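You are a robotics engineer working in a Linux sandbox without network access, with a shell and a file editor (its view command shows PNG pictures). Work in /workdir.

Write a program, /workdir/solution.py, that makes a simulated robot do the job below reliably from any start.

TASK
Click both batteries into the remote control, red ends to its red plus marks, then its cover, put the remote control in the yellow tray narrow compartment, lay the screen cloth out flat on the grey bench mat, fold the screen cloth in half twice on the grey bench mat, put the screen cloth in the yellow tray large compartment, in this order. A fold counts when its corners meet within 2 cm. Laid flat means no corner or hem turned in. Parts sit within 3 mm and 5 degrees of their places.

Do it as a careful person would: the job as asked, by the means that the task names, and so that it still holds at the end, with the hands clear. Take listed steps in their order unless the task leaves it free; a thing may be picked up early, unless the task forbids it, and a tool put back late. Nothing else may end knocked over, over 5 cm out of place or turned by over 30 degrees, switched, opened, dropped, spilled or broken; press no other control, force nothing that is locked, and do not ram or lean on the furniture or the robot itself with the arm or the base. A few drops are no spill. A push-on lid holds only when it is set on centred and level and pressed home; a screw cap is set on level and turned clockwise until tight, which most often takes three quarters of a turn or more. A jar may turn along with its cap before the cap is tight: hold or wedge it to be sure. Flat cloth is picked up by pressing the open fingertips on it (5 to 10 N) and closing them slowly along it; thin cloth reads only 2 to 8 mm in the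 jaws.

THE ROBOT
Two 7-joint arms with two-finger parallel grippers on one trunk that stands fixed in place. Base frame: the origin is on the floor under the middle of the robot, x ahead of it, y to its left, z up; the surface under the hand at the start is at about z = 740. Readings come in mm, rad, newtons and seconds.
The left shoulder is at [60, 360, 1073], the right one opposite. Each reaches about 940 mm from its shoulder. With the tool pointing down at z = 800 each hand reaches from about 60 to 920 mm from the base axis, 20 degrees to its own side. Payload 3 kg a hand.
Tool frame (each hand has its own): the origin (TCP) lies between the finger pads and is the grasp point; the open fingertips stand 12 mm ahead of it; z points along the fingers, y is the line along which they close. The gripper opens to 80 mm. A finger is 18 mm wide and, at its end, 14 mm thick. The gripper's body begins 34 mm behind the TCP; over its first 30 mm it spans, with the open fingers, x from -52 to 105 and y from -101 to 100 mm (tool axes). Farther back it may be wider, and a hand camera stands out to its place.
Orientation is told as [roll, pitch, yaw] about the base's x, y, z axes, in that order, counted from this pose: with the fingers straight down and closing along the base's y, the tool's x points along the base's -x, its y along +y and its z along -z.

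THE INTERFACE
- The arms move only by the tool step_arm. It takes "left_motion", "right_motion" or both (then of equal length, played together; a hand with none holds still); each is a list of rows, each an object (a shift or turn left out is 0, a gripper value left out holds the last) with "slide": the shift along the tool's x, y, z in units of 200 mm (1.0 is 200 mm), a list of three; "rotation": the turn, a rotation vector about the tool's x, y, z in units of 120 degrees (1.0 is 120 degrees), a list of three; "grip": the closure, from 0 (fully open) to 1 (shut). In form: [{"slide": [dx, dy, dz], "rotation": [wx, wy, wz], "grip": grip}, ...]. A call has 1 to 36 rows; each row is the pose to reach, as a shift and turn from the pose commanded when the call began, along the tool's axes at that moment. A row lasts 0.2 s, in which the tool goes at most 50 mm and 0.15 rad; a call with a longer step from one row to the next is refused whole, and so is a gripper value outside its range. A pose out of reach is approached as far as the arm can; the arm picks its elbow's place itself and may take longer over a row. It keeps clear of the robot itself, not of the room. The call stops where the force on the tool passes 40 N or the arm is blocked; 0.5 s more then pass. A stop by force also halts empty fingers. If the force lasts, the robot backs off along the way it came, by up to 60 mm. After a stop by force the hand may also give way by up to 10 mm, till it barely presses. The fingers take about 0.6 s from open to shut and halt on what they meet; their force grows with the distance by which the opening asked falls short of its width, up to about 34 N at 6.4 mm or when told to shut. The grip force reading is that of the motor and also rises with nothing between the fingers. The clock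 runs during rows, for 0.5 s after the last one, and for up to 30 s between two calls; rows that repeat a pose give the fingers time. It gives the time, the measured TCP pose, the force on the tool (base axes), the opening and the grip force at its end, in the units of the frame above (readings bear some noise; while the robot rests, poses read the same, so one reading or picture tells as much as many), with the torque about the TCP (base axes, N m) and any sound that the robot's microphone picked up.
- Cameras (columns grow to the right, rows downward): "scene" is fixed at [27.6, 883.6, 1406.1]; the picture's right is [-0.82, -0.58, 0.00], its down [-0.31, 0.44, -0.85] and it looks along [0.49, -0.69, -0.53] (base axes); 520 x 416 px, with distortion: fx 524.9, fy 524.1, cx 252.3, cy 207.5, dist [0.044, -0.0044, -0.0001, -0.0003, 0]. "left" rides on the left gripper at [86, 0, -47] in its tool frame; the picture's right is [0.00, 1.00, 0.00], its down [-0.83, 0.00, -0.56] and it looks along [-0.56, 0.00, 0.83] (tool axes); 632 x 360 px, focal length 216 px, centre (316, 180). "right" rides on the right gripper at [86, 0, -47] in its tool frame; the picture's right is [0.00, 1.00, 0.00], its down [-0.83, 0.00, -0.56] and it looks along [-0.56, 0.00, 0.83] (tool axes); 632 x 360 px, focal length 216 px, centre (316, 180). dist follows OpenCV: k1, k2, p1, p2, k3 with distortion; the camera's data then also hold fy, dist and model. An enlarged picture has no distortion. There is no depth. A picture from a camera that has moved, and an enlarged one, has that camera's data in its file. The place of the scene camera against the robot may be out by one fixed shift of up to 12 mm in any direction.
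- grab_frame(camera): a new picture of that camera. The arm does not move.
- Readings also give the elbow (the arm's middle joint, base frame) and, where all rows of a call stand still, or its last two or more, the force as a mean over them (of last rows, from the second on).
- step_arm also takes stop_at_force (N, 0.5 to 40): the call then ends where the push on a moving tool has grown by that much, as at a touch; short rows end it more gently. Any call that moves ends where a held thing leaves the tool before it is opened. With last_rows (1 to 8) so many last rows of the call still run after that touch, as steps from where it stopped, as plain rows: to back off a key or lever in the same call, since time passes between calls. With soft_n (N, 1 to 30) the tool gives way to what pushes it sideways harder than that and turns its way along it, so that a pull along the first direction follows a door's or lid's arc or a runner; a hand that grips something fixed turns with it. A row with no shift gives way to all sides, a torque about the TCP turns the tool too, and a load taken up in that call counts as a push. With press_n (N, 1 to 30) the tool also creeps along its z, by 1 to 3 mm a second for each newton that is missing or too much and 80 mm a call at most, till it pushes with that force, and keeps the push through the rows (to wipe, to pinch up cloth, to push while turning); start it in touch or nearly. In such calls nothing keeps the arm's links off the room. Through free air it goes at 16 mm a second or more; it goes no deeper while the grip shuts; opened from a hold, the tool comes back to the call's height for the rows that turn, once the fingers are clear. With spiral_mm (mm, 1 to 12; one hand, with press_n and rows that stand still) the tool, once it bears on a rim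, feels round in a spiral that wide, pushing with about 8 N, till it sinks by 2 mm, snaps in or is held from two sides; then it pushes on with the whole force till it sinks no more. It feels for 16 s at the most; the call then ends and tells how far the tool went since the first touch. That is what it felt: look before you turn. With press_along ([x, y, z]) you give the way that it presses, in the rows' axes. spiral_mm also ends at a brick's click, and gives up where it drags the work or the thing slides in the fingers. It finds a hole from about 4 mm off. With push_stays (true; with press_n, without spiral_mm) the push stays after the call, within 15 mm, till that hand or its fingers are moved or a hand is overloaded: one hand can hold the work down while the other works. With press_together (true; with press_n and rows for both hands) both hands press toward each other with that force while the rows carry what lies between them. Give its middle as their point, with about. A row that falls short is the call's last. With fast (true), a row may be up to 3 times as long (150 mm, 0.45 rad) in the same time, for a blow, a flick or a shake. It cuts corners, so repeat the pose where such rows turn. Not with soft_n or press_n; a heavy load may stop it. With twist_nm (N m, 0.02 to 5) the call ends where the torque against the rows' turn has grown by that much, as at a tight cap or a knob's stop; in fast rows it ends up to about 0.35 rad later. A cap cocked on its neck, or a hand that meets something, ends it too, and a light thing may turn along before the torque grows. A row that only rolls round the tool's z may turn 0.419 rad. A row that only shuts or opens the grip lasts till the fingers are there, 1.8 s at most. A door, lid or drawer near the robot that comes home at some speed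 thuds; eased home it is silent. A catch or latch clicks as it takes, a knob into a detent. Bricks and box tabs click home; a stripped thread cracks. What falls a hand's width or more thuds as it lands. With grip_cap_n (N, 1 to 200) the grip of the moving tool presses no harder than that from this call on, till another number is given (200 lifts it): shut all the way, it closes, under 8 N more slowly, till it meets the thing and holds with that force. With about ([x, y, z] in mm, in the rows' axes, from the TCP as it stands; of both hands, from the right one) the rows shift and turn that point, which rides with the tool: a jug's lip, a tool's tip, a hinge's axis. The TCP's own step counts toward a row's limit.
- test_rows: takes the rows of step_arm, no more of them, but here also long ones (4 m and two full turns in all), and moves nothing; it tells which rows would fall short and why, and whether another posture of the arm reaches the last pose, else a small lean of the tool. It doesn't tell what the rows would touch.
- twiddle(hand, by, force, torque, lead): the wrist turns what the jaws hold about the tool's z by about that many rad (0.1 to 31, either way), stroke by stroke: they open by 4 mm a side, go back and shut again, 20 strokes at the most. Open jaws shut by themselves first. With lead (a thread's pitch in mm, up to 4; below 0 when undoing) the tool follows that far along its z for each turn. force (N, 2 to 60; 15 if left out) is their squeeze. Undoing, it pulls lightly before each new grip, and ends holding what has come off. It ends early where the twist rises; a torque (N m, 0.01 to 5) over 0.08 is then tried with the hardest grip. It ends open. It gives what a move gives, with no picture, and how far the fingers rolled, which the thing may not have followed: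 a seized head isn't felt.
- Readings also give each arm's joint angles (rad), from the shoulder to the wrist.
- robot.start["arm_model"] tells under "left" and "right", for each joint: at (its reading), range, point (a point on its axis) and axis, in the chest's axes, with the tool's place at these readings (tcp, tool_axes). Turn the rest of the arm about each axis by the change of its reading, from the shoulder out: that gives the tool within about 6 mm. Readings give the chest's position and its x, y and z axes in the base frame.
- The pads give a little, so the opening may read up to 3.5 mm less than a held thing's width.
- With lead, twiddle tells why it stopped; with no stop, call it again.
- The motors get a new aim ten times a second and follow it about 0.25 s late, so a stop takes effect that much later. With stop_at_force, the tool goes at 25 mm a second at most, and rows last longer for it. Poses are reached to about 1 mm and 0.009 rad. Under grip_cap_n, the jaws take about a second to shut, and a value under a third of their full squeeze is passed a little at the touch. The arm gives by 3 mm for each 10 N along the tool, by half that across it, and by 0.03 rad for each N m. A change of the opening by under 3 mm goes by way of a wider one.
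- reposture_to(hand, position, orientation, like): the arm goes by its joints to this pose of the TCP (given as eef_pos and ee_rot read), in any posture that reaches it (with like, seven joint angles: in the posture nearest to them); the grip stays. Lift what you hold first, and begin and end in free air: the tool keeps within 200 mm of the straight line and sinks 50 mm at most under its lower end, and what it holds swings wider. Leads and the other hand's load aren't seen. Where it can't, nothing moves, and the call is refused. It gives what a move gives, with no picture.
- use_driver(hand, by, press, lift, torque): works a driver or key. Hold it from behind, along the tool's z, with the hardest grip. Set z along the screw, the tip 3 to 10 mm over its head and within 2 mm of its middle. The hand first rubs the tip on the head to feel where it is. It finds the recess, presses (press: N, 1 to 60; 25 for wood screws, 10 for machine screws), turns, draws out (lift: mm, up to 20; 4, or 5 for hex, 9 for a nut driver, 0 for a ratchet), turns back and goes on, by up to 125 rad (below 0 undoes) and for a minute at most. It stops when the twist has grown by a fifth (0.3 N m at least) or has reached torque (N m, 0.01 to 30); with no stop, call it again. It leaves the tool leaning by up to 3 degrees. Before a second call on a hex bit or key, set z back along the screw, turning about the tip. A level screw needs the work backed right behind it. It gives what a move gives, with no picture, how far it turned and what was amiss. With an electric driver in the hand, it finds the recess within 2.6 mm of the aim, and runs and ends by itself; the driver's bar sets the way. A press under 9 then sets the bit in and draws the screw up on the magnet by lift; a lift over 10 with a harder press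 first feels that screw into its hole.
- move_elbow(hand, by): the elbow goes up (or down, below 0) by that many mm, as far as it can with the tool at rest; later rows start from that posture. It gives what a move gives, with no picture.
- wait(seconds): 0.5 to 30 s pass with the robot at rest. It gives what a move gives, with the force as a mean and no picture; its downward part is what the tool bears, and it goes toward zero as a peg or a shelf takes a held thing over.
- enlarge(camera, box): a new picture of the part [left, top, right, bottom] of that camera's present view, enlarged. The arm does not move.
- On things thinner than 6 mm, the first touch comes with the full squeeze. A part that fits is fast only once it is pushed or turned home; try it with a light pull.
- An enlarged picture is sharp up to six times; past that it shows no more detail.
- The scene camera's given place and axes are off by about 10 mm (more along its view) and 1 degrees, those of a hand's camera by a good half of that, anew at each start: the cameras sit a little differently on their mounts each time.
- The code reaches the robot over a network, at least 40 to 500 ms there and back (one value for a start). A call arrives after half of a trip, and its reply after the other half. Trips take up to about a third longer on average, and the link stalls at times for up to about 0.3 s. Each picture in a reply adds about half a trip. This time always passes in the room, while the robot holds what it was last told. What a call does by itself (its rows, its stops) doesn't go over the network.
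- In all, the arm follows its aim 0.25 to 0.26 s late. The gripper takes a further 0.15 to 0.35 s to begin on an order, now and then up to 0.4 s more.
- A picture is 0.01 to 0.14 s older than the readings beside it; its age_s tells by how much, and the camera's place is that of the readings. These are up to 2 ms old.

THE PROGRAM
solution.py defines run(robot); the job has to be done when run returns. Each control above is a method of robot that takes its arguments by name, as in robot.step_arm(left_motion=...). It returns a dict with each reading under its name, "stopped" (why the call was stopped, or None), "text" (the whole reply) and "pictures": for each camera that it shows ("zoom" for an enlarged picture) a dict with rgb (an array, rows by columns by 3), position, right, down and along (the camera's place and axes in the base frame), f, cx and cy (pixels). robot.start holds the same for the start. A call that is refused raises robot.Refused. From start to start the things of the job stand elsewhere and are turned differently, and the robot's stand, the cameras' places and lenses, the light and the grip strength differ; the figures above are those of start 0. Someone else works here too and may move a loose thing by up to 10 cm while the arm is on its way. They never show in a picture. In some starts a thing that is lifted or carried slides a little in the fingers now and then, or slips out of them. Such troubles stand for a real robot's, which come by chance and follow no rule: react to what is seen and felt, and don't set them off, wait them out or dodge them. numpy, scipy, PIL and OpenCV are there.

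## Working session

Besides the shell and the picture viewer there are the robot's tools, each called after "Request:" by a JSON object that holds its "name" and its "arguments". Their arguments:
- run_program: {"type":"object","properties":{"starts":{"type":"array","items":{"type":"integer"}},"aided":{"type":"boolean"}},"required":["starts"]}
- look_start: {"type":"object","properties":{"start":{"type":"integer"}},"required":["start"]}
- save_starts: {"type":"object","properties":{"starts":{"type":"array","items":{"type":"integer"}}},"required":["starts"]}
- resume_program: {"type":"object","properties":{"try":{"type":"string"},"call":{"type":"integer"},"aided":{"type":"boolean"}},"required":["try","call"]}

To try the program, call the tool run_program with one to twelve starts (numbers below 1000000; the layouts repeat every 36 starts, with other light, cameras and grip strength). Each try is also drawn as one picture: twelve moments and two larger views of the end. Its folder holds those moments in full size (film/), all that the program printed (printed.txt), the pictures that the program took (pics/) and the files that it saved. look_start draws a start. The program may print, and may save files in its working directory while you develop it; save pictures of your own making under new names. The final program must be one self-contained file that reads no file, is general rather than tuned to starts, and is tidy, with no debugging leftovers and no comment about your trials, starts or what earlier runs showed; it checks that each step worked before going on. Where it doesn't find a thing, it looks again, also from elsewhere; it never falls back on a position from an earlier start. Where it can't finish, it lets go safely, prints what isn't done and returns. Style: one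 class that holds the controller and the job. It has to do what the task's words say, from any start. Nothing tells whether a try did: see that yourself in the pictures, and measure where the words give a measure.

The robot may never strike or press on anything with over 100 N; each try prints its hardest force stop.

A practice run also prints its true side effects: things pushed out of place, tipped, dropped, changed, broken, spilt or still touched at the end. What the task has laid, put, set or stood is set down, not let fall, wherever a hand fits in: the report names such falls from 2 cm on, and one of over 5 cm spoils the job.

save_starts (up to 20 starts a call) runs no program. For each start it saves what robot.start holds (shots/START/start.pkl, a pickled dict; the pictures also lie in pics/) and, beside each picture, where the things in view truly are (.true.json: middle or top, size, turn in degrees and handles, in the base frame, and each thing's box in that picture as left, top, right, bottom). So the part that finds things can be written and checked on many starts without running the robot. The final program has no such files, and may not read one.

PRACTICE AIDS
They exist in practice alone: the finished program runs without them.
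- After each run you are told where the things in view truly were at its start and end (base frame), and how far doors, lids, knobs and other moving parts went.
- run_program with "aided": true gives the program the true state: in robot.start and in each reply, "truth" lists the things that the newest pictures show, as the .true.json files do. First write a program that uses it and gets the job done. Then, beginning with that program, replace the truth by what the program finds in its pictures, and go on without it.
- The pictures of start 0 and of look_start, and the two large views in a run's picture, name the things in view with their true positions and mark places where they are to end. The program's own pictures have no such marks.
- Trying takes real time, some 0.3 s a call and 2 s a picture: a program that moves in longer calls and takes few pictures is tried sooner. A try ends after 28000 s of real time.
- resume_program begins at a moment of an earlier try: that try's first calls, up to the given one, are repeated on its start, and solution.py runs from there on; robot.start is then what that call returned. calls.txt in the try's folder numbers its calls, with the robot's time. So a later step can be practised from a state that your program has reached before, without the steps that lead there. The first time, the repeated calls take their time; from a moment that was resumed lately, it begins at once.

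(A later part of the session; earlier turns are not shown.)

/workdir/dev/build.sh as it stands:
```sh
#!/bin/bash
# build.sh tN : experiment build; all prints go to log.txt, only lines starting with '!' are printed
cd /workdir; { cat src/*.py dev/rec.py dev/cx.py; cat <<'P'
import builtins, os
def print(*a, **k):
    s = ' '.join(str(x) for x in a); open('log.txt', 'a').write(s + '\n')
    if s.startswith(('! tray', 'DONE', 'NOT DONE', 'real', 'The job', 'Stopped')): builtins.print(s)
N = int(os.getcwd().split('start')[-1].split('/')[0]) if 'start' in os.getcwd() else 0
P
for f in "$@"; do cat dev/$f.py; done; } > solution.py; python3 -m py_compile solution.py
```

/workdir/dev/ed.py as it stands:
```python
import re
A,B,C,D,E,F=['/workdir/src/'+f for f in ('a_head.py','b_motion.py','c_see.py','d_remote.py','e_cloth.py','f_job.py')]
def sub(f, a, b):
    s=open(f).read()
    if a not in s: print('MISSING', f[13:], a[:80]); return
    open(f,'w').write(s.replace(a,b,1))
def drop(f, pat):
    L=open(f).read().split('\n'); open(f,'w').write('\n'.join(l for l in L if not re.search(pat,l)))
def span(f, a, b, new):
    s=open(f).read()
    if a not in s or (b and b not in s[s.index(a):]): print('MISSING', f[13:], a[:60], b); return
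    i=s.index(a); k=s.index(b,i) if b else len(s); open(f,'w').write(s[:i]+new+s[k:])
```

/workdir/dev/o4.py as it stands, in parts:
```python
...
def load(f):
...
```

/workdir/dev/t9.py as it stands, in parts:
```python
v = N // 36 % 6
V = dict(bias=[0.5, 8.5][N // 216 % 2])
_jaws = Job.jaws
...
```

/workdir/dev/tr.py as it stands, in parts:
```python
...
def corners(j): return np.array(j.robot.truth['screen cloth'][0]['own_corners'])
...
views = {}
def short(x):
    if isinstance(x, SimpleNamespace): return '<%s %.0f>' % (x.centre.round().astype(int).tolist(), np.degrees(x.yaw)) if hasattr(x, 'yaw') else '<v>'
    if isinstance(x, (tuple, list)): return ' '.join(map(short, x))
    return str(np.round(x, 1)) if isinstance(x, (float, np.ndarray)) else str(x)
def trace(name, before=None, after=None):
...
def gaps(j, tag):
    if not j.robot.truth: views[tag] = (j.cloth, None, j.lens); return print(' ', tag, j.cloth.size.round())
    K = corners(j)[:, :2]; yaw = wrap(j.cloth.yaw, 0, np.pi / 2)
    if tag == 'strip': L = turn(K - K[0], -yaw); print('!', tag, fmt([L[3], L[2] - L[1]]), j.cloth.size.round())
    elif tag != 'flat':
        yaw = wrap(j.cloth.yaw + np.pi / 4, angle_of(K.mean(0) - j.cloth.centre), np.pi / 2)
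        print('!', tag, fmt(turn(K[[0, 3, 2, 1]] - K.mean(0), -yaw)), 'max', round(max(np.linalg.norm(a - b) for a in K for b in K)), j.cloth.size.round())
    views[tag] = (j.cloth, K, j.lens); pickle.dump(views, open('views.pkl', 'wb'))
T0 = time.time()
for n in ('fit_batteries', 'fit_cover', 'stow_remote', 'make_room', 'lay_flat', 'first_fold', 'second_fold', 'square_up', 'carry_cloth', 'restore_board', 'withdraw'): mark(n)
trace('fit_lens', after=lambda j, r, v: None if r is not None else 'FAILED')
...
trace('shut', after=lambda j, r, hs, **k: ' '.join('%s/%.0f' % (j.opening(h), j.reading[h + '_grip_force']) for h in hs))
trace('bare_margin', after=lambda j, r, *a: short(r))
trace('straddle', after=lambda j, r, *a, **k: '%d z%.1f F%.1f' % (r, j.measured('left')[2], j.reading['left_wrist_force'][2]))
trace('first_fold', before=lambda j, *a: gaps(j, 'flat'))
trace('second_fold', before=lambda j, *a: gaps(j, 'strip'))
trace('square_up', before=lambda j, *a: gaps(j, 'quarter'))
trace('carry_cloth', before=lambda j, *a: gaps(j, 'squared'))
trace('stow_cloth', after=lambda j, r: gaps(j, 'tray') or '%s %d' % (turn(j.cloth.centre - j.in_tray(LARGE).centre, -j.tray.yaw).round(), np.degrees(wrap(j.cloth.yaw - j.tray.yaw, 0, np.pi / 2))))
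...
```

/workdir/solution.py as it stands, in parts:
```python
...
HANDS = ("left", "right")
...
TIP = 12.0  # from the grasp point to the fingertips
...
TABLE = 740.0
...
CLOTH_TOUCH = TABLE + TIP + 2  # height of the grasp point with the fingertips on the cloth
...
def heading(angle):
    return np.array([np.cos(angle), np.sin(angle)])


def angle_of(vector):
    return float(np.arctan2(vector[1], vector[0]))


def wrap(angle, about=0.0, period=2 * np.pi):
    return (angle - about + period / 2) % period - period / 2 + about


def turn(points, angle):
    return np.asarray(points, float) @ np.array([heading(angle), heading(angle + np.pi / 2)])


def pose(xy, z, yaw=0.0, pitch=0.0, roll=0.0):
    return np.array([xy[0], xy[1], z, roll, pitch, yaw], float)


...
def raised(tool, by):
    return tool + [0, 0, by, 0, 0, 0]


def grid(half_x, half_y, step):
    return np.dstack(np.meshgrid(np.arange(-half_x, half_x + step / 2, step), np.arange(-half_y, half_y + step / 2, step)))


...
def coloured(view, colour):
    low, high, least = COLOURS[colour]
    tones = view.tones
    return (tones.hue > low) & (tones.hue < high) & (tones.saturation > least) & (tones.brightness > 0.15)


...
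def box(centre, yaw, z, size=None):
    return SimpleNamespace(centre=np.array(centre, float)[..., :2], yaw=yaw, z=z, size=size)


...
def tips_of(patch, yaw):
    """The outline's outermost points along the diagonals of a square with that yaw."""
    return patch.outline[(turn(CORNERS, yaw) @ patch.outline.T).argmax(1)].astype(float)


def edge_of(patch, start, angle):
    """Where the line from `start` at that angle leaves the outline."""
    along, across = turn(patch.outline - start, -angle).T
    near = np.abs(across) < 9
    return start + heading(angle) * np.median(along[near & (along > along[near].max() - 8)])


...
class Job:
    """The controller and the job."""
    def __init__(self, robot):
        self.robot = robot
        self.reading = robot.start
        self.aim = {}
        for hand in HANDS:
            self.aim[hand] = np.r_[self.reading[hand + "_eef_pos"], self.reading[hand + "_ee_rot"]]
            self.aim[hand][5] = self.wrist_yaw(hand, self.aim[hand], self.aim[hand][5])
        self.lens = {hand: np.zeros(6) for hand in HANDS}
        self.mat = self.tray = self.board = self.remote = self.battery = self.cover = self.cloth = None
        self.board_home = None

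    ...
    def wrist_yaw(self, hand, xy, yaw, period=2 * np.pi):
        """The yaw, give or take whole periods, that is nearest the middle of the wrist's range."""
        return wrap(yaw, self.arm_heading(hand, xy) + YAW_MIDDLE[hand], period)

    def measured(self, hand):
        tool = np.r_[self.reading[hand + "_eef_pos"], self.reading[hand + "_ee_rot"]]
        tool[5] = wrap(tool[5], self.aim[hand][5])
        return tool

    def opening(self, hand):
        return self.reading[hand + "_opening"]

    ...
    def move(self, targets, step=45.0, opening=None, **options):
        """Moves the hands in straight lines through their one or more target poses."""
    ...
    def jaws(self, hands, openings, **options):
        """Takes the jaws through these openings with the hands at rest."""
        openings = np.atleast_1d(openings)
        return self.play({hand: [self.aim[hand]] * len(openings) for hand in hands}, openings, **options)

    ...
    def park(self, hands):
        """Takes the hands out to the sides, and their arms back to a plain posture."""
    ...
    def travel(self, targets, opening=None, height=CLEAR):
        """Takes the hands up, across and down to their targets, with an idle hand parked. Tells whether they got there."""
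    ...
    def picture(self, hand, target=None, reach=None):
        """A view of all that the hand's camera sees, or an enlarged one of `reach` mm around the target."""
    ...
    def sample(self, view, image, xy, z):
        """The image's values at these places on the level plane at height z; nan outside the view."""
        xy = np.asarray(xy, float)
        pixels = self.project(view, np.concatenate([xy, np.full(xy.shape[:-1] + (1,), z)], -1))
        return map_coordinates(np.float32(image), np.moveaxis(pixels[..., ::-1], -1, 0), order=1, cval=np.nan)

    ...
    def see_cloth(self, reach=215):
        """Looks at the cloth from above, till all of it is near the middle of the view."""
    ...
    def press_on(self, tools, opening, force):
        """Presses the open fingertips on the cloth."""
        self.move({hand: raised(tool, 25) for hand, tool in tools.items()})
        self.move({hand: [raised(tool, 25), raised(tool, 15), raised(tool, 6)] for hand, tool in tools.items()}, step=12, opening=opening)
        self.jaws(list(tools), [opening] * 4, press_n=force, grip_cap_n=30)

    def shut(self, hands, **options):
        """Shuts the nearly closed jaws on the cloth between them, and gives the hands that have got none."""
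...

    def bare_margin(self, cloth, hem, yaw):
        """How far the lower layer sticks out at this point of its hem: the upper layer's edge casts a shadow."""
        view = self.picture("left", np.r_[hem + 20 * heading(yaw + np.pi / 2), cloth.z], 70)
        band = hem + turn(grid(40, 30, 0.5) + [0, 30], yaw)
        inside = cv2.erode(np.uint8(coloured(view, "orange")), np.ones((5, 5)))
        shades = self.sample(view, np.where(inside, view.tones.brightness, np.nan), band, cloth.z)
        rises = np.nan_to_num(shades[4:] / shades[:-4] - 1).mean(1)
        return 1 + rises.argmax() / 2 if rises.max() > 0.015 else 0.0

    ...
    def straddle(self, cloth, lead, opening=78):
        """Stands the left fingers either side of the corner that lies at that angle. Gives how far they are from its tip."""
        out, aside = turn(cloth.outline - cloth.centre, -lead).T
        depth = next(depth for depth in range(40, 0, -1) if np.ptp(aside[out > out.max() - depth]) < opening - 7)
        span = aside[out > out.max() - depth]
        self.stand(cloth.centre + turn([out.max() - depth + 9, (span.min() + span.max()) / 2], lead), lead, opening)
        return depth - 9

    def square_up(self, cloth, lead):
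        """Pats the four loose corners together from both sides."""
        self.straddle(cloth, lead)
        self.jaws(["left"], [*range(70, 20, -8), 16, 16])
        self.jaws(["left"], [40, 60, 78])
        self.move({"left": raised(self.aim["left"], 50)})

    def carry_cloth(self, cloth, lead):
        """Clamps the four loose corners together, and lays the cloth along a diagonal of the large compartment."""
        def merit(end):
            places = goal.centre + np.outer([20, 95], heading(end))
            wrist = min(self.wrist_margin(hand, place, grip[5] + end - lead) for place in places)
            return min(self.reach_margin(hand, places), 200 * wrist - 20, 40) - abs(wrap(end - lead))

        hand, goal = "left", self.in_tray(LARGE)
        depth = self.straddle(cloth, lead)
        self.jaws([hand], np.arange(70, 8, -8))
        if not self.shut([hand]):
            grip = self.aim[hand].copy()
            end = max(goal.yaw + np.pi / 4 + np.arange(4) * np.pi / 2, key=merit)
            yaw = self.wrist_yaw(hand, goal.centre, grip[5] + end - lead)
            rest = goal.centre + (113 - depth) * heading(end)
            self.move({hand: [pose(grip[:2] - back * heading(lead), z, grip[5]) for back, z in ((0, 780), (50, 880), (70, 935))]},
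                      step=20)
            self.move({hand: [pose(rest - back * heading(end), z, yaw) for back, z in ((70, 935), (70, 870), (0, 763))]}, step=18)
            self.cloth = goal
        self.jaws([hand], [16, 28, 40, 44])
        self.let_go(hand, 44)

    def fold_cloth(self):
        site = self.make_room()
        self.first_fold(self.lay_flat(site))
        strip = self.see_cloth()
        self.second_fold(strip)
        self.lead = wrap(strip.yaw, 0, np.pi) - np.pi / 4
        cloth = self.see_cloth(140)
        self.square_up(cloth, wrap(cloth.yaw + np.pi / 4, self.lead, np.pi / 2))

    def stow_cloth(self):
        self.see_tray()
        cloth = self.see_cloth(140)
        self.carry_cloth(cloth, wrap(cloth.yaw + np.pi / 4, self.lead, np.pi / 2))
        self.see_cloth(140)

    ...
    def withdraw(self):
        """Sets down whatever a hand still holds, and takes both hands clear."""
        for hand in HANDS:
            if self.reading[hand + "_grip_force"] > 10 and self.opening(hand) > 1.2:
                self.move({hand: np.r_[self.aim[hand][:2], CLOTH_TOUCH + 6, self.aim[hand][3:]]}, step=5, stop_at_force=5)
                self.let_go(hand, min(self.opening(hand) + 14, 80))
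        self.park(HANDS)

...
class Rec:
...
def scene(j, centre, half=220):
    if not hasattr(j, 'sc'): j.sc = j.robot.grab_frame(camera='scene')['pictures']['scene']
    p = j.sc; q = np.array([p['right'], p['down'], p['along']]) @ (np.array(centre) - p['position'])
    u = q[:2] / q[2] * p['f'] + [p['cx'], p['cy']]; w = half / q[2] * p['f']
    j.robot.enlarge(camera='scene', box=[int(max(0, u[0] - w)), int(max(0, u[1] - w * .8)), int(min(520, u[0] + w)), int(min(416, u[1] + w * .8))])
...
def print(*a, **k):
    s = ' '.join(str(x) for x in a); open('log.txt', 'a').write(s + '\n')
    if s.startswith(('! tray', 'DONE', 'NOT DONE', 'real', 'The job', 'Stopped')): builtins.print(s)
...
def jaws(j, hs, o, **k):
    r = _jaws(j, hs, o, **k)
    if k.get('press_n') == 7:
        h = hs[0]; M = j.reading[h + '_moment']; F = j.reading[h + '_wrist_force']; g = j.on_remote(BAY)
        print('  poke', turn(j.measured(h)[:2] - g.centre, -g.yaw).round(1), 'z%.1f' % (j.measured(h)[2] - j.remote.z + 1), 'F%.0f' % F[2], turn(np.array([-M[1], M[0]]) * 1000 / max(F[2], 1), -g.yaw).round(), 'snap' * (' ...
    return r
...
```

```bash
cd /workdir && cat dev/rec.py dev/cx.py dev/t8.py dev/rect.py dev/tile.py dev/ld.py; python3 - <<'E'
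import json,glob
t=json.load(open(glob.glob('shots/6/pics/*scene*.true.json')[0]))
for k in (t if isinstance(t,list) else t.get('things',t)):
    if 'cloth' in str(k)[:200]: print(str(k)[:900])
E
```

```text
import pickle, time
class Rec:
    def __init__(s, robot): s._r = robot; s.start = robot.start; s.Refused = robot.Refused; s.log = [('start', {}, robot.start)]; s.truth = {}; s.note(robot.start)
    def note(s, r):
        for n in {t['name'] for t in r.get('truth', [])}: s.truth[n] = [t for t in r['truth'] if t['name'] == n]
    def __getattr__(s, n):
        f = getattr(s._r, n)
        def g(**kw):
            t = time.time()
            try: r = f(**kw)
            except s.Refused as e: print('  REFUSED', n, str(e)[:150]); raise
            if n == 'reposture_to' and np.abs(np.array(r[kw['hand'] + '_joint angles']) - kw['like']).max() > 0.3: print('  REPOSED', r[kw['hand'] + '_joint angles'], extra(r))
            r['real'] = time.time() - t; s.log.append((n, kw, r)); s.note(r)
            if 'limit at 40' in r.get('text', ''): print('  HARD', len(s.log) - 1, {k: (len(v) if isinstance(v, list) else v) for k, v in kw.items()}, extra(r)[-1][:34])
            for w in ('out of reach', 'other arm', 'blocked'):
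                if w in r.get('text', ''): print('  NOTE', len(s.log) - 1, [l.replace('out of reach, approached as far as the arm can', '')[:90] for l in r['text'].split('\n') if w in l][0]); break
            return r
        return g
    def dump(s): pickle.dump(s.log, open('log.pkl', 'wb'))
def extra(r):
    return [l[:160] for l in r['text'].split('\n') if not any(l.startswith(k) for k in ('left_', 'right_', 'chest', 'time_s', 'right joints', 'left joints'))]

def cloth_truth(j, tag=''):
    c = j.robot.truth['screen cloth'][0]; K = np.array(c['own_corners'])
    gap = max(np.linalg.norm(a - b) for a in K for b in K)
    print('!', tag, 'gap %.0f' % gap, K.astype(int).tolist(), 'top', c['top_z'], 'open', c['lies_open'])
    return K
def scene(j, centre, half=220):
    if not hasattr(j, 'sc'): j.sc = j.robot.grab_frame(camera='scene')['pictures']['scene']
    p = j.sc; q = np.array([p['right'], p['down'], p['along']]) @ (np.array(centre) - p['position'])
    u = q[:2] / q[2] * p['f'] + [p['cx'], p['cy']]; w = half / q[2] * p['f']
    j.robot.enlarge(camera='scene', box=[int(max(0, u[0] - w)), int(max(0, u[1] - w * .8)), int(min(520, u[0] + w)), int(min(416, u[1] + w * .8))])
def eye(j, h='left'): j.robot.enlarge(camera=h, box=[176, 190, 456, 348])
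def show(j, h, tag=''):
    r = j.reading; print('!', tag, h[0], r[h + '_eef_pos'], r[h + '_ee_rot'], 'F', r[h + '_wrist_force'], 'M', r[h + '_moment'], 'open', r[h + '_opening'], r[h + '_grip_force'], extra(r))
def resumed(robot):
    robot = Rec(robot)
    if 'left_eef_pos' not in robot.start: robot.start = robot.wait(seconds=0.5)
    return Job(robot)
def variant(tag):
    for k in range(99):
        try: os.mkdir(f'/workdir/var/{tag}_{k}'); return k
        except FileExistsError: pass
def scoop_pose(inner, yaw, side, W, h):
    roll = side * np.arcsin(h / (max(W, 30) + 14)); t = pose(inner, 0, yaw, 0, roll); A = axes_of(t)
    t[:2] -= (A @ [0, side * W / 2, TIP])[:2]
    t[2] = TABLE + 0.2 - (A @ [0, -side * (W / 2 + 14), TIP])[2]
    return t
V = dict(hover=[0.3, 0.0, 0.8][N // 36 % 3])
_fold = Job.fold
def _move(j, targets, step=45.0, **k):
    r = _mv(j, targets, step, **k); t = list(targets.values())
    if step == 15 and len(t) == 2 and np.ndim(t[0]) == 1 and t[0][2] == 785 and 'strip' in views:
        views['2low'] = [j.picture(h) for h in HANDS]; K = corners(j)
        print('  low', fmt((K[[0, 3, 2, 1]] - K.mean(0))[:, :2]), [j.opening(h) for h in HANDS])
    return r
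_mv = Job.move; Job.move = _move
import sys; sys.path.insert(0,'/workdir/dev')
exec(open('/workdir/dev/ld.py').read())
run,tag=sys.argv[1],sys.argv[2]; half=int(sys.argv[3]); ims=[]
for n in sys.argv[4:]:
    v=pickle.load(open(f'/workdir/runs/{run}_start{n}/views.pkl','rb'))
    if tag not in v: continue
    c,K,lens=v[tag]; j=mk(); j.lens=lens
    st=half/200; yaw=wrap(c.yaw,0,np.pi/2)
    g=grid(half,half,st)[::-1,::-1].transpose(1,0,2)
    P=c.centre+turn(g,yaw)
    im=np.dstack([np.nan_to_num(j.sample(c.view,c.view.rgb[...,k],P,c.z)) for k in range(3)])
    m=np.median(im[150:250,150:250,0]); im=np.uint8(np.clip((im-0.45*m)*200/(0.55*m),0,255)) if 0 else np.uint8(np.clip(im*200/m,0,255)); im=im.copy()
    for i,k in enumerate(K):
        l=turn(k-c.centre,-yaw); p=(int(200-l[1]/st),int(200-l[0]/st)); cv2.circle(im,p,2,(0,0,255),-1); cv2.putText(im,str(i),(p[0]+3,p[1]-3),0,0.4,(255,255,255),1)
    cv2.putText(im,n,(3,14),0,0.5,(255,255,0),1); ims.append(im)
sheet(ims,4)
import cv2,glob,numpy as np,sys,os
# tile.py run pattern cols [scale] [from] [to]
run=sorted(glob.glob('/workdir/runs/%s*'%sys.argv[1]))[-1] if sys.argv[1]!='last' else sorted(glob.glob('/workdir/runs/*'))[-1]
f=sorted(glob.glob(run+'/'+sys.argv[2])); cols=int(sys.argv[3]); sc=float(sys.argv[4]) if len(sys.argv)>4 else 1
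if len(sys.argv)>5: f=f[int(sys.argv[5]):int(sys.argv[6]) if len(sys.argv)>6 else None]
print(run,[os.path.basename(x) for x in f])
im=[cv2.imread(x) for x in f]
H=max(i.shape[0] for i in im); W=max(i.shape[1] for i in im)
out=[]
for i,x in zip(im,f):
    o=np.zeros((H,W,3),np.uint8); o[:i.shape[0],:i.shape[1]]=i
    o=cv2.resize(o,None,fx=sc,fy=sc,interpolation=cv2.INTER_AREA if sc<1 else cv2.INTER_CUBIC)
    cv2.putText(o,os.path.basename(x)[:-4],(3,14),0,0.5,(0,255,255),1); out.append(o)
while len(out)%cols: out.append(out[0]*0)
cv2.imwrite('/workdir/v/a.png',np.vstack([np.hstack(out[i:i+cols]) for i in range(0,len(out),cols)]))
import sys, pickle, glob, numpy as np, cv2
src=''.join(open(f).read() for f in sorted(glob.glob('/workdir/src/*.py')))
exec(src.split('\ndef run(robot)')[0])
def mk():
    st=pickle.load(open('/workdir/shots/0/start.pkl','rb'))
    return Job(SimpleNamespace(start=st))
def sheet(ims,cols,scale=1,name='/workdir/v/a.png'):
    ims=[cv2.resize(np.dstack([i]*3) if i.ndim==2 else i,None,fx=scale,fy=scale,interpolation=cv2.INTER_AREA) for i in ims]
    h=max(i.shape[0] for i in ims); w=max(i.shape[1] for i in ims); rows=-(-len(ims)//cols)
    S=np.zeros((rows*h,cols*w,3),np.uint8)
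    for k,i in enumerate(ims): S[k//cols*h:k//cols*h+i.shape[0],k%cols*w:k%cols*w+i.shape[1]]=i
    cv2.imwrite(name,S[:,:,::-1])
import json
def view_from(png, hand):
    d=json.load(open(png[:-3]+'json')); v=SimpleNamespace(hand=hand)
    axes=np.array([d['right'],d['down'],d['along']]).T@CAMERA_AXES.T
    v.tool=np.r_[np.array(d['position'])-axes@CAMERA_PLACE,Rotation.from_matrix(axes@TOOL_DOWN).as_euler('xyz')]
    v.rgb=cv2.imread(png)[:,:,::-1].copy(); v.focal=d['f']; v.centre=np.array([d['cx'],d['cy']])-.5; v.tones=tones_of(v.rgb); return v
{'name': 'screen cloth', 'centre': [483.0, 176.0, 753.0], 'corners': [[377.0, 276.0, 742.0], [363.0, 74.0, 741.0], [574.0, 70.0, 741.0], [595.0, 266.0, 743.0]], 'top_z': 788.0, 'own_corners': [[363.0, 74.0, 741.0], [574.0, 70.0, 741.0], [595.0, 266.0, 743.0], [377.0, 276.0, 742.0]], 'lies_open': 0.43, 'box': [203, 179, 343, 277]}
```

```bash
cd /workdir && cp -r src src_061
cat > /tmp/e.py <<'E'
exec(open('/workdir/dev/ed.py').read())
span(E, '    def bare_margin', '    def square_up', '''    def straddle(self, hand, cloth, lead):
        """The pose with the open fingers on the mat either side of the corner at that angle, and the corner's tip."""
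        out, aside = turn(cloth.outline - cloth.centre, -lead).T
        depth = next(depth for depth in range(40, 0, -1) if np.ptp(aside[out > out.max() - depth]) < 71)
        span = aside[out > out.max() - depth]
        place = cloth.centre + turn([out.max() - depth + 9, (span.min() + span.max()) / 2], lead)
        return pose(place, TABLE + TIP, self.wrist_yaw(hand, place, lead, np.pi)), cloth.outline[out.argmax()]

    def clamp(self, hand, tool):
        """Closes the fingers along the mat on all layers of the corner between them. Tells whether they hold."""
        self.press_on({hand: tool}, 78, 2)
        self.jaws([hand], np.arange(70, 8, -8), press_n=2)
        return not self.shut([hand], press_n=2)

    def corner_below(self, hand, near, lead):
        """The tip of the cloth's corner that lies at that angle on the mat, near that place."""
        view = self.picture(hand)
        area = near + turn(grid(60, 60, 1.0), lead)
        orange = self.sample(view, cv2.erode(np.uint8(coloured(view, "orange")), np.ones((2, 2))), area, TABLE + 3) > 0.5
        return area[orange][np.argsort(area[orange] @ heading(lead))[-12:]].mean(0)

    def second_fold(self, cloth):
        """Hangs the strip by one end, lays its other half down upside down, and brings the held end back onto it."""
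        def pair(back, z, shift=(0, 0)):
            return {hand: np.r_[tool[:2] - back * along + shift, tool[2] + z, tool[3:]] for hand, tool in tools.items()}

        tips = tips_of(cloth, wrap(cloth.yaw, 0, np.pi))
        yaw, end = angle_of(tips[1] - tips[3]), V["end"]
        along, across, lead = end * heading(yaw), heading(yaw + np.pi / 2), yaw - np.pi / 2 + end * np.pi / 4
        corner, tip = self.straddle("right", cloth, lead)
        corner[5] = lead + np.pi
        edge = edge_of(cloth, tips[1 - end] - 40 * along - 25 * across, angle_of(along))
        spine = edge_of(cloth, edge - V["inset"] * along - 20 * across, yaw + np.pi / 2) - 4 * across
        self.park(HANDS)
        for lean in (0, 0.1, 0.2, 0.3):
            tools = {"left": pose(spine, CLOTH_TOUCH, yaw - np.pi / 2, -lean), "right": corner}
            if self.move({hand: [raised(tool, 80), raised(tool, 35)] for hand, tool in tools.items()}, opening=60):
                break
        print("  lean", lean, np.linalg.norm(spine - corner[:2]).round())
        self.clamp("right", corner)
        self.press_on({"left": tools["left"]}, V["width"], 8)
        self.jaws(["left"], np.arange(V["width"] - 8, 8, -8), press_n=8)
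        self.shut(["left"], press_n=8)
        self.peek("held")
        for back, z, step in ((0, 30, 15), (10, 120, 25), (20, 310, 30)):
            self.move(pair(back, z), step=step)
        self.peek("hang")
        for back, z, step in ((20, 275, 20), (80, 240, 20), (190, 135, 20)):
            self.move(pair(back, z), step=step)
        self.peek("laid")
        for back, z, step in ((140, 110, 20), (70, 55, 20)):
            self.move(pair(back, z), step=step)
        below = self.corner_below("right", tip - 20 * along, lead)
        self.peek("look", below, tip)
        self.move(pair(15, 30, below - tip), step=15)
        self.move(pair(0, 14, below - tip), step=10)
        self.peek("land", self.corner_below("right", below, lead), below)
        self.jaws(HANDS, [16, 28, 40, 52, 52])
        self.move(pair(-15, 80, below - tip), step=15)
        self.lead = lead
        self.cloth = box(below - 113 * heading(lead), yaw, TABLE)

''')
span(E, '    def square_up', '    def carry_cloth', '')
sub(E, '''        depth = self.straddle(cloth, lead)
        self.jaws([hand], np.arange(70, 8, -8))
        if not self.shut([hand]):
            grip = self.aim[hand].copy()
''', '''        grip, tip = self.straddle(hand, cloth, lead)
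        depth = (tip - grip[:2]) @ heading(lead)
        self.travel({hand: raised(grip, 35)}, opening=78)
        if self.clamp(hand, grip):
''')
span(E, '        strip = self.see_cloth()', '    def stow_cloth', '''        self.second_fold(self.see_cloth())

''')
sub(B, 'self.board_home = None', 'self.board_home = self.lead = None')
s=open('/workdir/dev/tr.py').read()
s=s.replace("'square_up', ","").replace("trace('bare_margin', after=lambda j, r, *a: short(r))\n","").replace("trace('square_up', before=lambda j, *a: gaps(j, 'quarter'))\n","").replace("gaps(j, 'squared')","gaps(j, 'quarter')")
s=s.replace("trace('straddle', after=lambda j, r, *a, **k: '%d z%.1f F%.1f' % (r, j.measured('left')[2], j.reading['left_wrist_force'][2]))\n","")
open('/workdir/dev/tr.py','w').write(s)
E
python3 /tmp/e.py
cat > dev/z1.py <<'E'
v = N // 36 % 4
V = dict(end=[1, -1][v % 2], inset=[30, 16][v // 2], width=[50, 44][v // 2])
def peek(j, tag, *pts):
    mid = np.r_[(j.aim['left'][:2] + j.aim['right'][:2]) / 2, (j.aim['left'][2] + 740) / 2]
    scene(j, mid, 230); K = corners(j); t = j.measured('right')
    print('  peek', len(j.robot.log) - 1, tag, ' '.join('(%d %d %d)' % tuple(k) for k in np.round(K[[0, 3, 2, 1]] - np.r_[t[:2], 740])), [(p - t[:2]).round().tolist() for p in pts], [j.opening(h) for h in HANDS])
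Job.peek = peek
def run(robot):
    j = Job(Rec(robot)); print('V', V)
    for step in (j.survey, j.fold_cloth, j.stow_cloth):
        try: step()
        except Unfinished as e: print('NOT DONE', e)
    j.withdraw()
E
dev/build.sh tr z1
cat > /tmp/mock.py <<'E'
import os, sys
os.makedirs('/tmp/mk', exist_ok=True); os.chdir('/tmp/mk')
exec(open('/workdir/solution.py').read())
st = pickle.load(open('/workdir/shots/0/start.pkl', 'rb'))
c, K, lens = pickle.load(open('/workdir/runs/061_start2043/views.pkl', 'rb'))['strip']
for e in (1, -1):
    V['end'] = e
    j = Job(SimpleNamespace(start=st)); j.lens = lens; j.reading = dict(st)
    def play(paths, openings=None, **k):
        for h, p in paths.items(): j.aim[h] = np.array(p[-1])
        sys.stdout.write(' '.join('%s %s' % (h[0], j.aim[h].round(2).tolist()) for h in paths) + ' %s\n' % (openings,)); return True
    j.play = play; j.park = lambda h: None; j.peek = lambda *a: None; j.shut = lambda *a, **k: []
    j.corner_below = lambda h, n, l: n
    sys.stdout.write(str(K.round()) + '\n'); j.second_fold(c)
E
python3 /tmp/mock.py 2>&1 | awk 'NR<16 || (NR>24 && NR<36)'
```

```text
Traceback (most recent call last):
  File "/tmp/mock.py", line 3, in <module>
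    exec(open('/workdir/solution.py').read())
    ~~~~^^^^^^^^^^^^^^^^^^^^^^^^^^^^^^^^^^^^^
  File "<string>", line 1238, in <module>
TypeError: trace() missing 1 required positional argument: 'name'
```

```bash
cd /workdir && sed -i '/^trace(before=/d' dev/tr.py && sed -i "s/gaps(j, 'squared')/gaps(j, 'quarter')/" dev/tr.py && dev/build.sh tr z1 && python3 /tmp/mock.py 2>&1 | awk 'NR<40'
```

```text
[[347.   3.]
 [670.  23.]
 [675.  22.]
 [353.  11.]]
Traceback (most recent call last):
  File "/tmp/mock.py", line 14, in <module>
    sys.stdout.write(str(K.round()) + '\n'); j.second_fold(c)
                                             ~~~~~~~~~~~~~^^^
  File "<string>", line 1205, in g
AttributeError: 'types.SimpleNamespace' object has no attribute 'log'
```

```bash
cd /workdir && sed -i 's/SimpleNamespace(start=st)/SimpleNamespace(start=st, log=[0], truth={})/' /tmp/mock.py && python3 /tmp/mock.py 2>&1 | awk 'NR<34'
```

```text
[[347.   3.]
 [670.  23.]
 [675.  22.]
 [353.  11.]]
Traceback (most recent call last):
  File "/tmp/mock.py", line 14, in <module>
    sys.stdout.write(str(K.round()) + '\n'); j.second_fold(c)
                                             ~~~~~~~~~~~~~^^^
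  File "<string>", line 1206, in g
  File "<string>", line 1237, in <lambda>
  File "<string>", line 1216, in gaps
AttributeError: 'NoneType' object has no attribute 'size'
```

```bash
cd /workdir && sed -i 's/j.lens = lens;/j.lens = lens; j.cloth = c;/' /tmp/mock.py && python3 /tmp/mock.py 2>&1 | awk 'NR<34'
```

```text
[[347.   3.]
 [670.  23.]
 [675.  22.]
 [353.  11.]]
l [637.54, 173.77, 789.0, 0.0, 0.0, -1.51] r [653.19, 40.63, 787.0, 0.0, 0.0, 2.42] 60
r [653.19, 40.63, 777.0, 0.0, 0.0, 2.42] None
r [653.19, 40.63, 758.0, 0.0, 0.0, 2.42] 78
r [653.19, 40.63, 758.0, 0.0, 0.0, 2.42] [78 78 78 78]
r [653.19, 40.63, 758.0, 0.0, 0.0, 2.42] [70 62 54 46 38 30 22 14]
l [637.54, 173.77, 779.0, 0.0, 0.0, -1.51] None
l [637.54, 173.77, 760.0, 0.0, 0.0, -1.51] 50
l [637.54, 173.77, 760.0, 0.0, 0.0, -1.51] [50 50 50 50]
l [637.54, 173.77, 760.0, 0.0, 0.0, -1.51] [42 34 26 18 10]
l [637.54, 173.77, 784.0, 0.0, 0.0, -1.51] r [653.19, 40.63, 782.0, 0.0, 0.0, 2.42] None
l [627.55, 173.16, 874.0, 0.0, 0.0, -1.51] r [643.21, 40.02, 872.0, 0.0, 0.0, 2.42] None
l [617.57, 172.55, 1064.0, 0.0, 0.0, -1.51] r [633.23, 39.41, 1062.0, 0.0, 0.0, 2.42] None
l [617.57, 172.55, 1029.0, 0.0, 0.0, -1.51] r [633.23, 39.41, 1027.0, 0.0, 0.0, 2.42] None
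l [557.69, 168.87, 994.0, 0.0, 0.0, -1.51] r [573.34, 35.73, 992.0, 0.0, 0.0, 2.42] None
l [447.89, 162.12, 889.0, 0.0, 0.0, -1.51] r [463.55, 28.98, 887.0, 0.0, 0.0, 2.42] None
l [497.8, 165.18, 864.0, 0.0, 0.0, -1.51] r [513.46, 32.05, 862.0, 0.0, 0.0, 2.42] None
l [567.67, 169.48, 809.0, 0.0, 0.0, -1.51] r [583.32, 36.34, 807.0, 0.0, 0.0, 2.42] None
l [602.6, 171.63, 784.0, 0.0, 0.0, -1.51] r [618.26, 38.49, 782.0, 0.0, 0.0, 2.42] None
l [617.57, 172.55, 768.0, 0.0, 0.0, -1.51] r [633.23, 39.41, 766.0, 0.0, 0.0, 2.42] None
l [617.57, 172.55, 768.0, 0.0, 0.0, -1.51] r [633.23, 39.41, 766.0, 0.0, 0.0, 2.42] [16 28 40 52 52]
l [632.54, 173.47, 834.0, 0.0, 0.0, -1.51] r [648.2, 40.33, 832.0, 0.0, 0.0, 2.42] None
[[347.   3.]
 [670.  23.]
 [675.  22.]
 [353.  11.]]
l [376.27, 161.57, 789.0, 0.0, 0.0, -1.51] r [368.5, 26.21, 787.0, 0.0, 0.0, 0.85] 60
r [368.5, 26.21, 777.0, 0.0, 0.0, 0.85] None
r [368.5, 26.21, 758.0, 0.0, 0.0, 0.85] 78
r [368.5, 26.21, 758.0, 0.0, 0.0, 0.85] [78 78 78 78]
```

```bash
cd /workdir && cat > dev/z0.py <<'E'
import builtins
def run(robot):
    j = Job(Rec(robot)); j.park(HANDS)
    for name, x, ry, ly, dx in (('far', 640, 135, -90, -10), ('far', 640, 120, -90, -10), ('farpar', 640, 135, -45, -15), ('far-60', 640, 135, -65, -15), ('near', 370, 45, -90, 10), ('near', 370, 60, -90, 10), ('nearpar', 370, 45, -135, 15)):
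        out = []
        for ll, rl in ((0, 0), (0.2, 0), (0.2, 0.2)):
            R = pose([x, 30], 900, np.radians(ry), -rl); L = pose([x + dx, 260], 902, np.radians(ly), -ll)
            ok = j.move({'left': L, 'right': R}, opening=78)
            L[1] = 110; j.move({'left': L}, step=25)
            out.append('%s %.0f' % (ok, j.measured('left')[1] - j.measured('right')[1]))
        builtins.print(name, ry, ly, out)
E
dev/build.sh tr z0
```

```text
(no output)
```

Request:
{"name": "run_program", "arguments": {"starts": [2382], "aided": true}}

```text
start 2382: the program ran to its end; ended at 102 s after 45 calls; force stops 0; side effects: none; picture: runs/062_start2382/film.png
truly, at the start (base frame, mm): remote control middle [396.0, -265.0, 761.0], turned 91.0 degrees; battery middle [460.0, -205.0, 755.0], turned 91.0 degrees; battery middle [496.0, -204.0, 755.0], turned -89.0 degrees; battery cover middle [478.0, -315.0, 757.0], turned 85.0 degrees; yellow tray narrow compartment top [565.0, 399.0, 744.0], turned -105.0 degrees; screen cloth middle [483.0, 176.0, 753.0], its own corners [[363.0, 74.0, 741.0], [574.0, 70.0, 741.0], [595.0, 266.0, 743.0], [377.0, 276.0, 742.0]], 43% lying open; grey bench mat top [480.0, 160.0, 740.0], turned 0.0 degrees; yellow tray large compartment top [417.0, 439.0, 744.0], turned -105.0 degrees; red loom middle [570.0, -386.0, 743.0]; remote board middle [438.0, -265.0, 745.0], turned 1.0 degrees; red plug middle [547.0, -468.0, 745.0], turned -85.0 degrees; red plug middle [593.0, -468.0, 745.0], turned -95.0 degrees; yellow loom middle [670.0, -386.0, 743.0]; yellow plug middle [647.0, -468.0, 745.0], turned -76.0 degrees; yellow plug middle [693.0, -468.0, 745.0], turned -109.0 degrees; yellow tray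 middle [460.0, 428.0, 752.0], turned -105.0 degrees
truly, at the end (base frame, mm): remote control middle [396.0, -265.0, 761.0], turned 91.0 degrees; battery middle [460.0, -205.0, 755.0], turned 91.0 degrees; battery middle [496.0, -204.0, 755.0], turned -89.0 degrees; battery cover middle [478.0, -315.0, 757.0], turned 85.0 degrees; yellow tray narrow compartment top [565.0, 399.0, 744.0], turned -105.0 degrees; screen cloth middle [483.0, 176.0, 753.0], its own corners [[363.0, 74.0, 741.0], [574.0, 70.0, 741.0], [595.0, 266.0, 743.0], [377.0, 276.0, 742.0]], 43% lying open; grey bench mat top [480.0, 160.0, 740.0], turned 0.0 degrees; yellow tray large compartment top [417.0, 439.0, 744.0], turned -105.0 degrees; remote board middle [438.0, -265.0, 745.0], turned 1.0 degrees; yellow tray middle [460.0, 428.0, 752.0], turned -105.0 degrees
far 135 -90 ['True 106', 'True 90', 'True 84']
far 120 -90 ['True 107', 'True 93', 'True 86']
farpar 135 -45 ['True 95', 'True 79', 'True 80']
far-60 135 -65 ['True 93', 'True 83', 'True 82']
near 45 -90 ['True 99', 'True 88', 'True 82']
near 60 -90 ['True 103', 'True 92', 'True 85']
nearpar 45 -135 ['True 96', 'True 80', 'True 80']
```

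```bash
cd /workdir && cat > /tmp/e.py <<'E'
exec(open('/workdir/dev/ed.py').read())
sub(E, '''            if self.move({hand: [raised(tool, 80)''', '''            if not V["width"]:
                tools["left"] = self.straddle("left", cloth, yaw + np.pi / 2 - end * np.pi / 4)[0]
                tools["left"][4:] = -lean, yaw - np.pi / 2 - end * np.pi / 4
            if self.move({hand: [raised(tool, 80)''')
sub(E, '''        self.press_on({"left": tools["left"]}, V["width"], 8)
        self.jaws(["left"], np.arange(V["width"] - 8, 8, -8), press_n=8)
        self.shut(["left"], press_n=8)
''', '''        if V["width"]:
            self.press_on({"left": tools["left"]}, V["width"], 8)
            self.jaws(["left"], np.arange(V["width"] - 8, 8, -8), press_n=8)
            self.shut(["left"], press_n=8)
        else:
            self.clamp("left", tools["left"])
''')
sub('/workdir/dev/z1.py', '''v = N // 36 % 4
V = dict(end=[1, -1][v % 2], inset=[30, 16][v // 2], width=[50, 44][v // 2])''', '''v = N // 36 % 6
V = dict(end=[1, -1][v % 2], inset=[30, 16, 16][v // 2], width=[50, 44, 0][v // 2])''')
E
python3 /tmp/e.py; dev/build.sh tr z1 && python3 /tmp/mock.py 2>&1 | tail -2
cat > dev/pick.py <<'E'
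import sys
# pick.py first_block : cloth-only starts, variant = block % n
b=int(sys.argv[1]); L=[3,6,11,16,17,19,24,25,27,31,35,6]; r=int(sys.argv[2]) if len(sys.argv)>2 else 0
L=L[r:]+L[:r]; print([36*(b+i)+l for i,l in enumerate(L)])
E
python3 dev/pick.py 72
```

```text
l [396.23, 162.8, 768.0, 0.0, 0.0, -1.51] r [388.46, 27.43, 766.0, 0.0, 0.0, 0.85] [16 28 40 52 52]
l [381.26, 161.88, 834.0, 0.0, 0.0, -1.51] r [373.49, 26.51, 832.0, 0.0, 0.0, 0.85] None
[2595, 2634, 2675, 2716, 2753, 2791, 2832, 2869, 2907, 2947, 2987, 2994]
```

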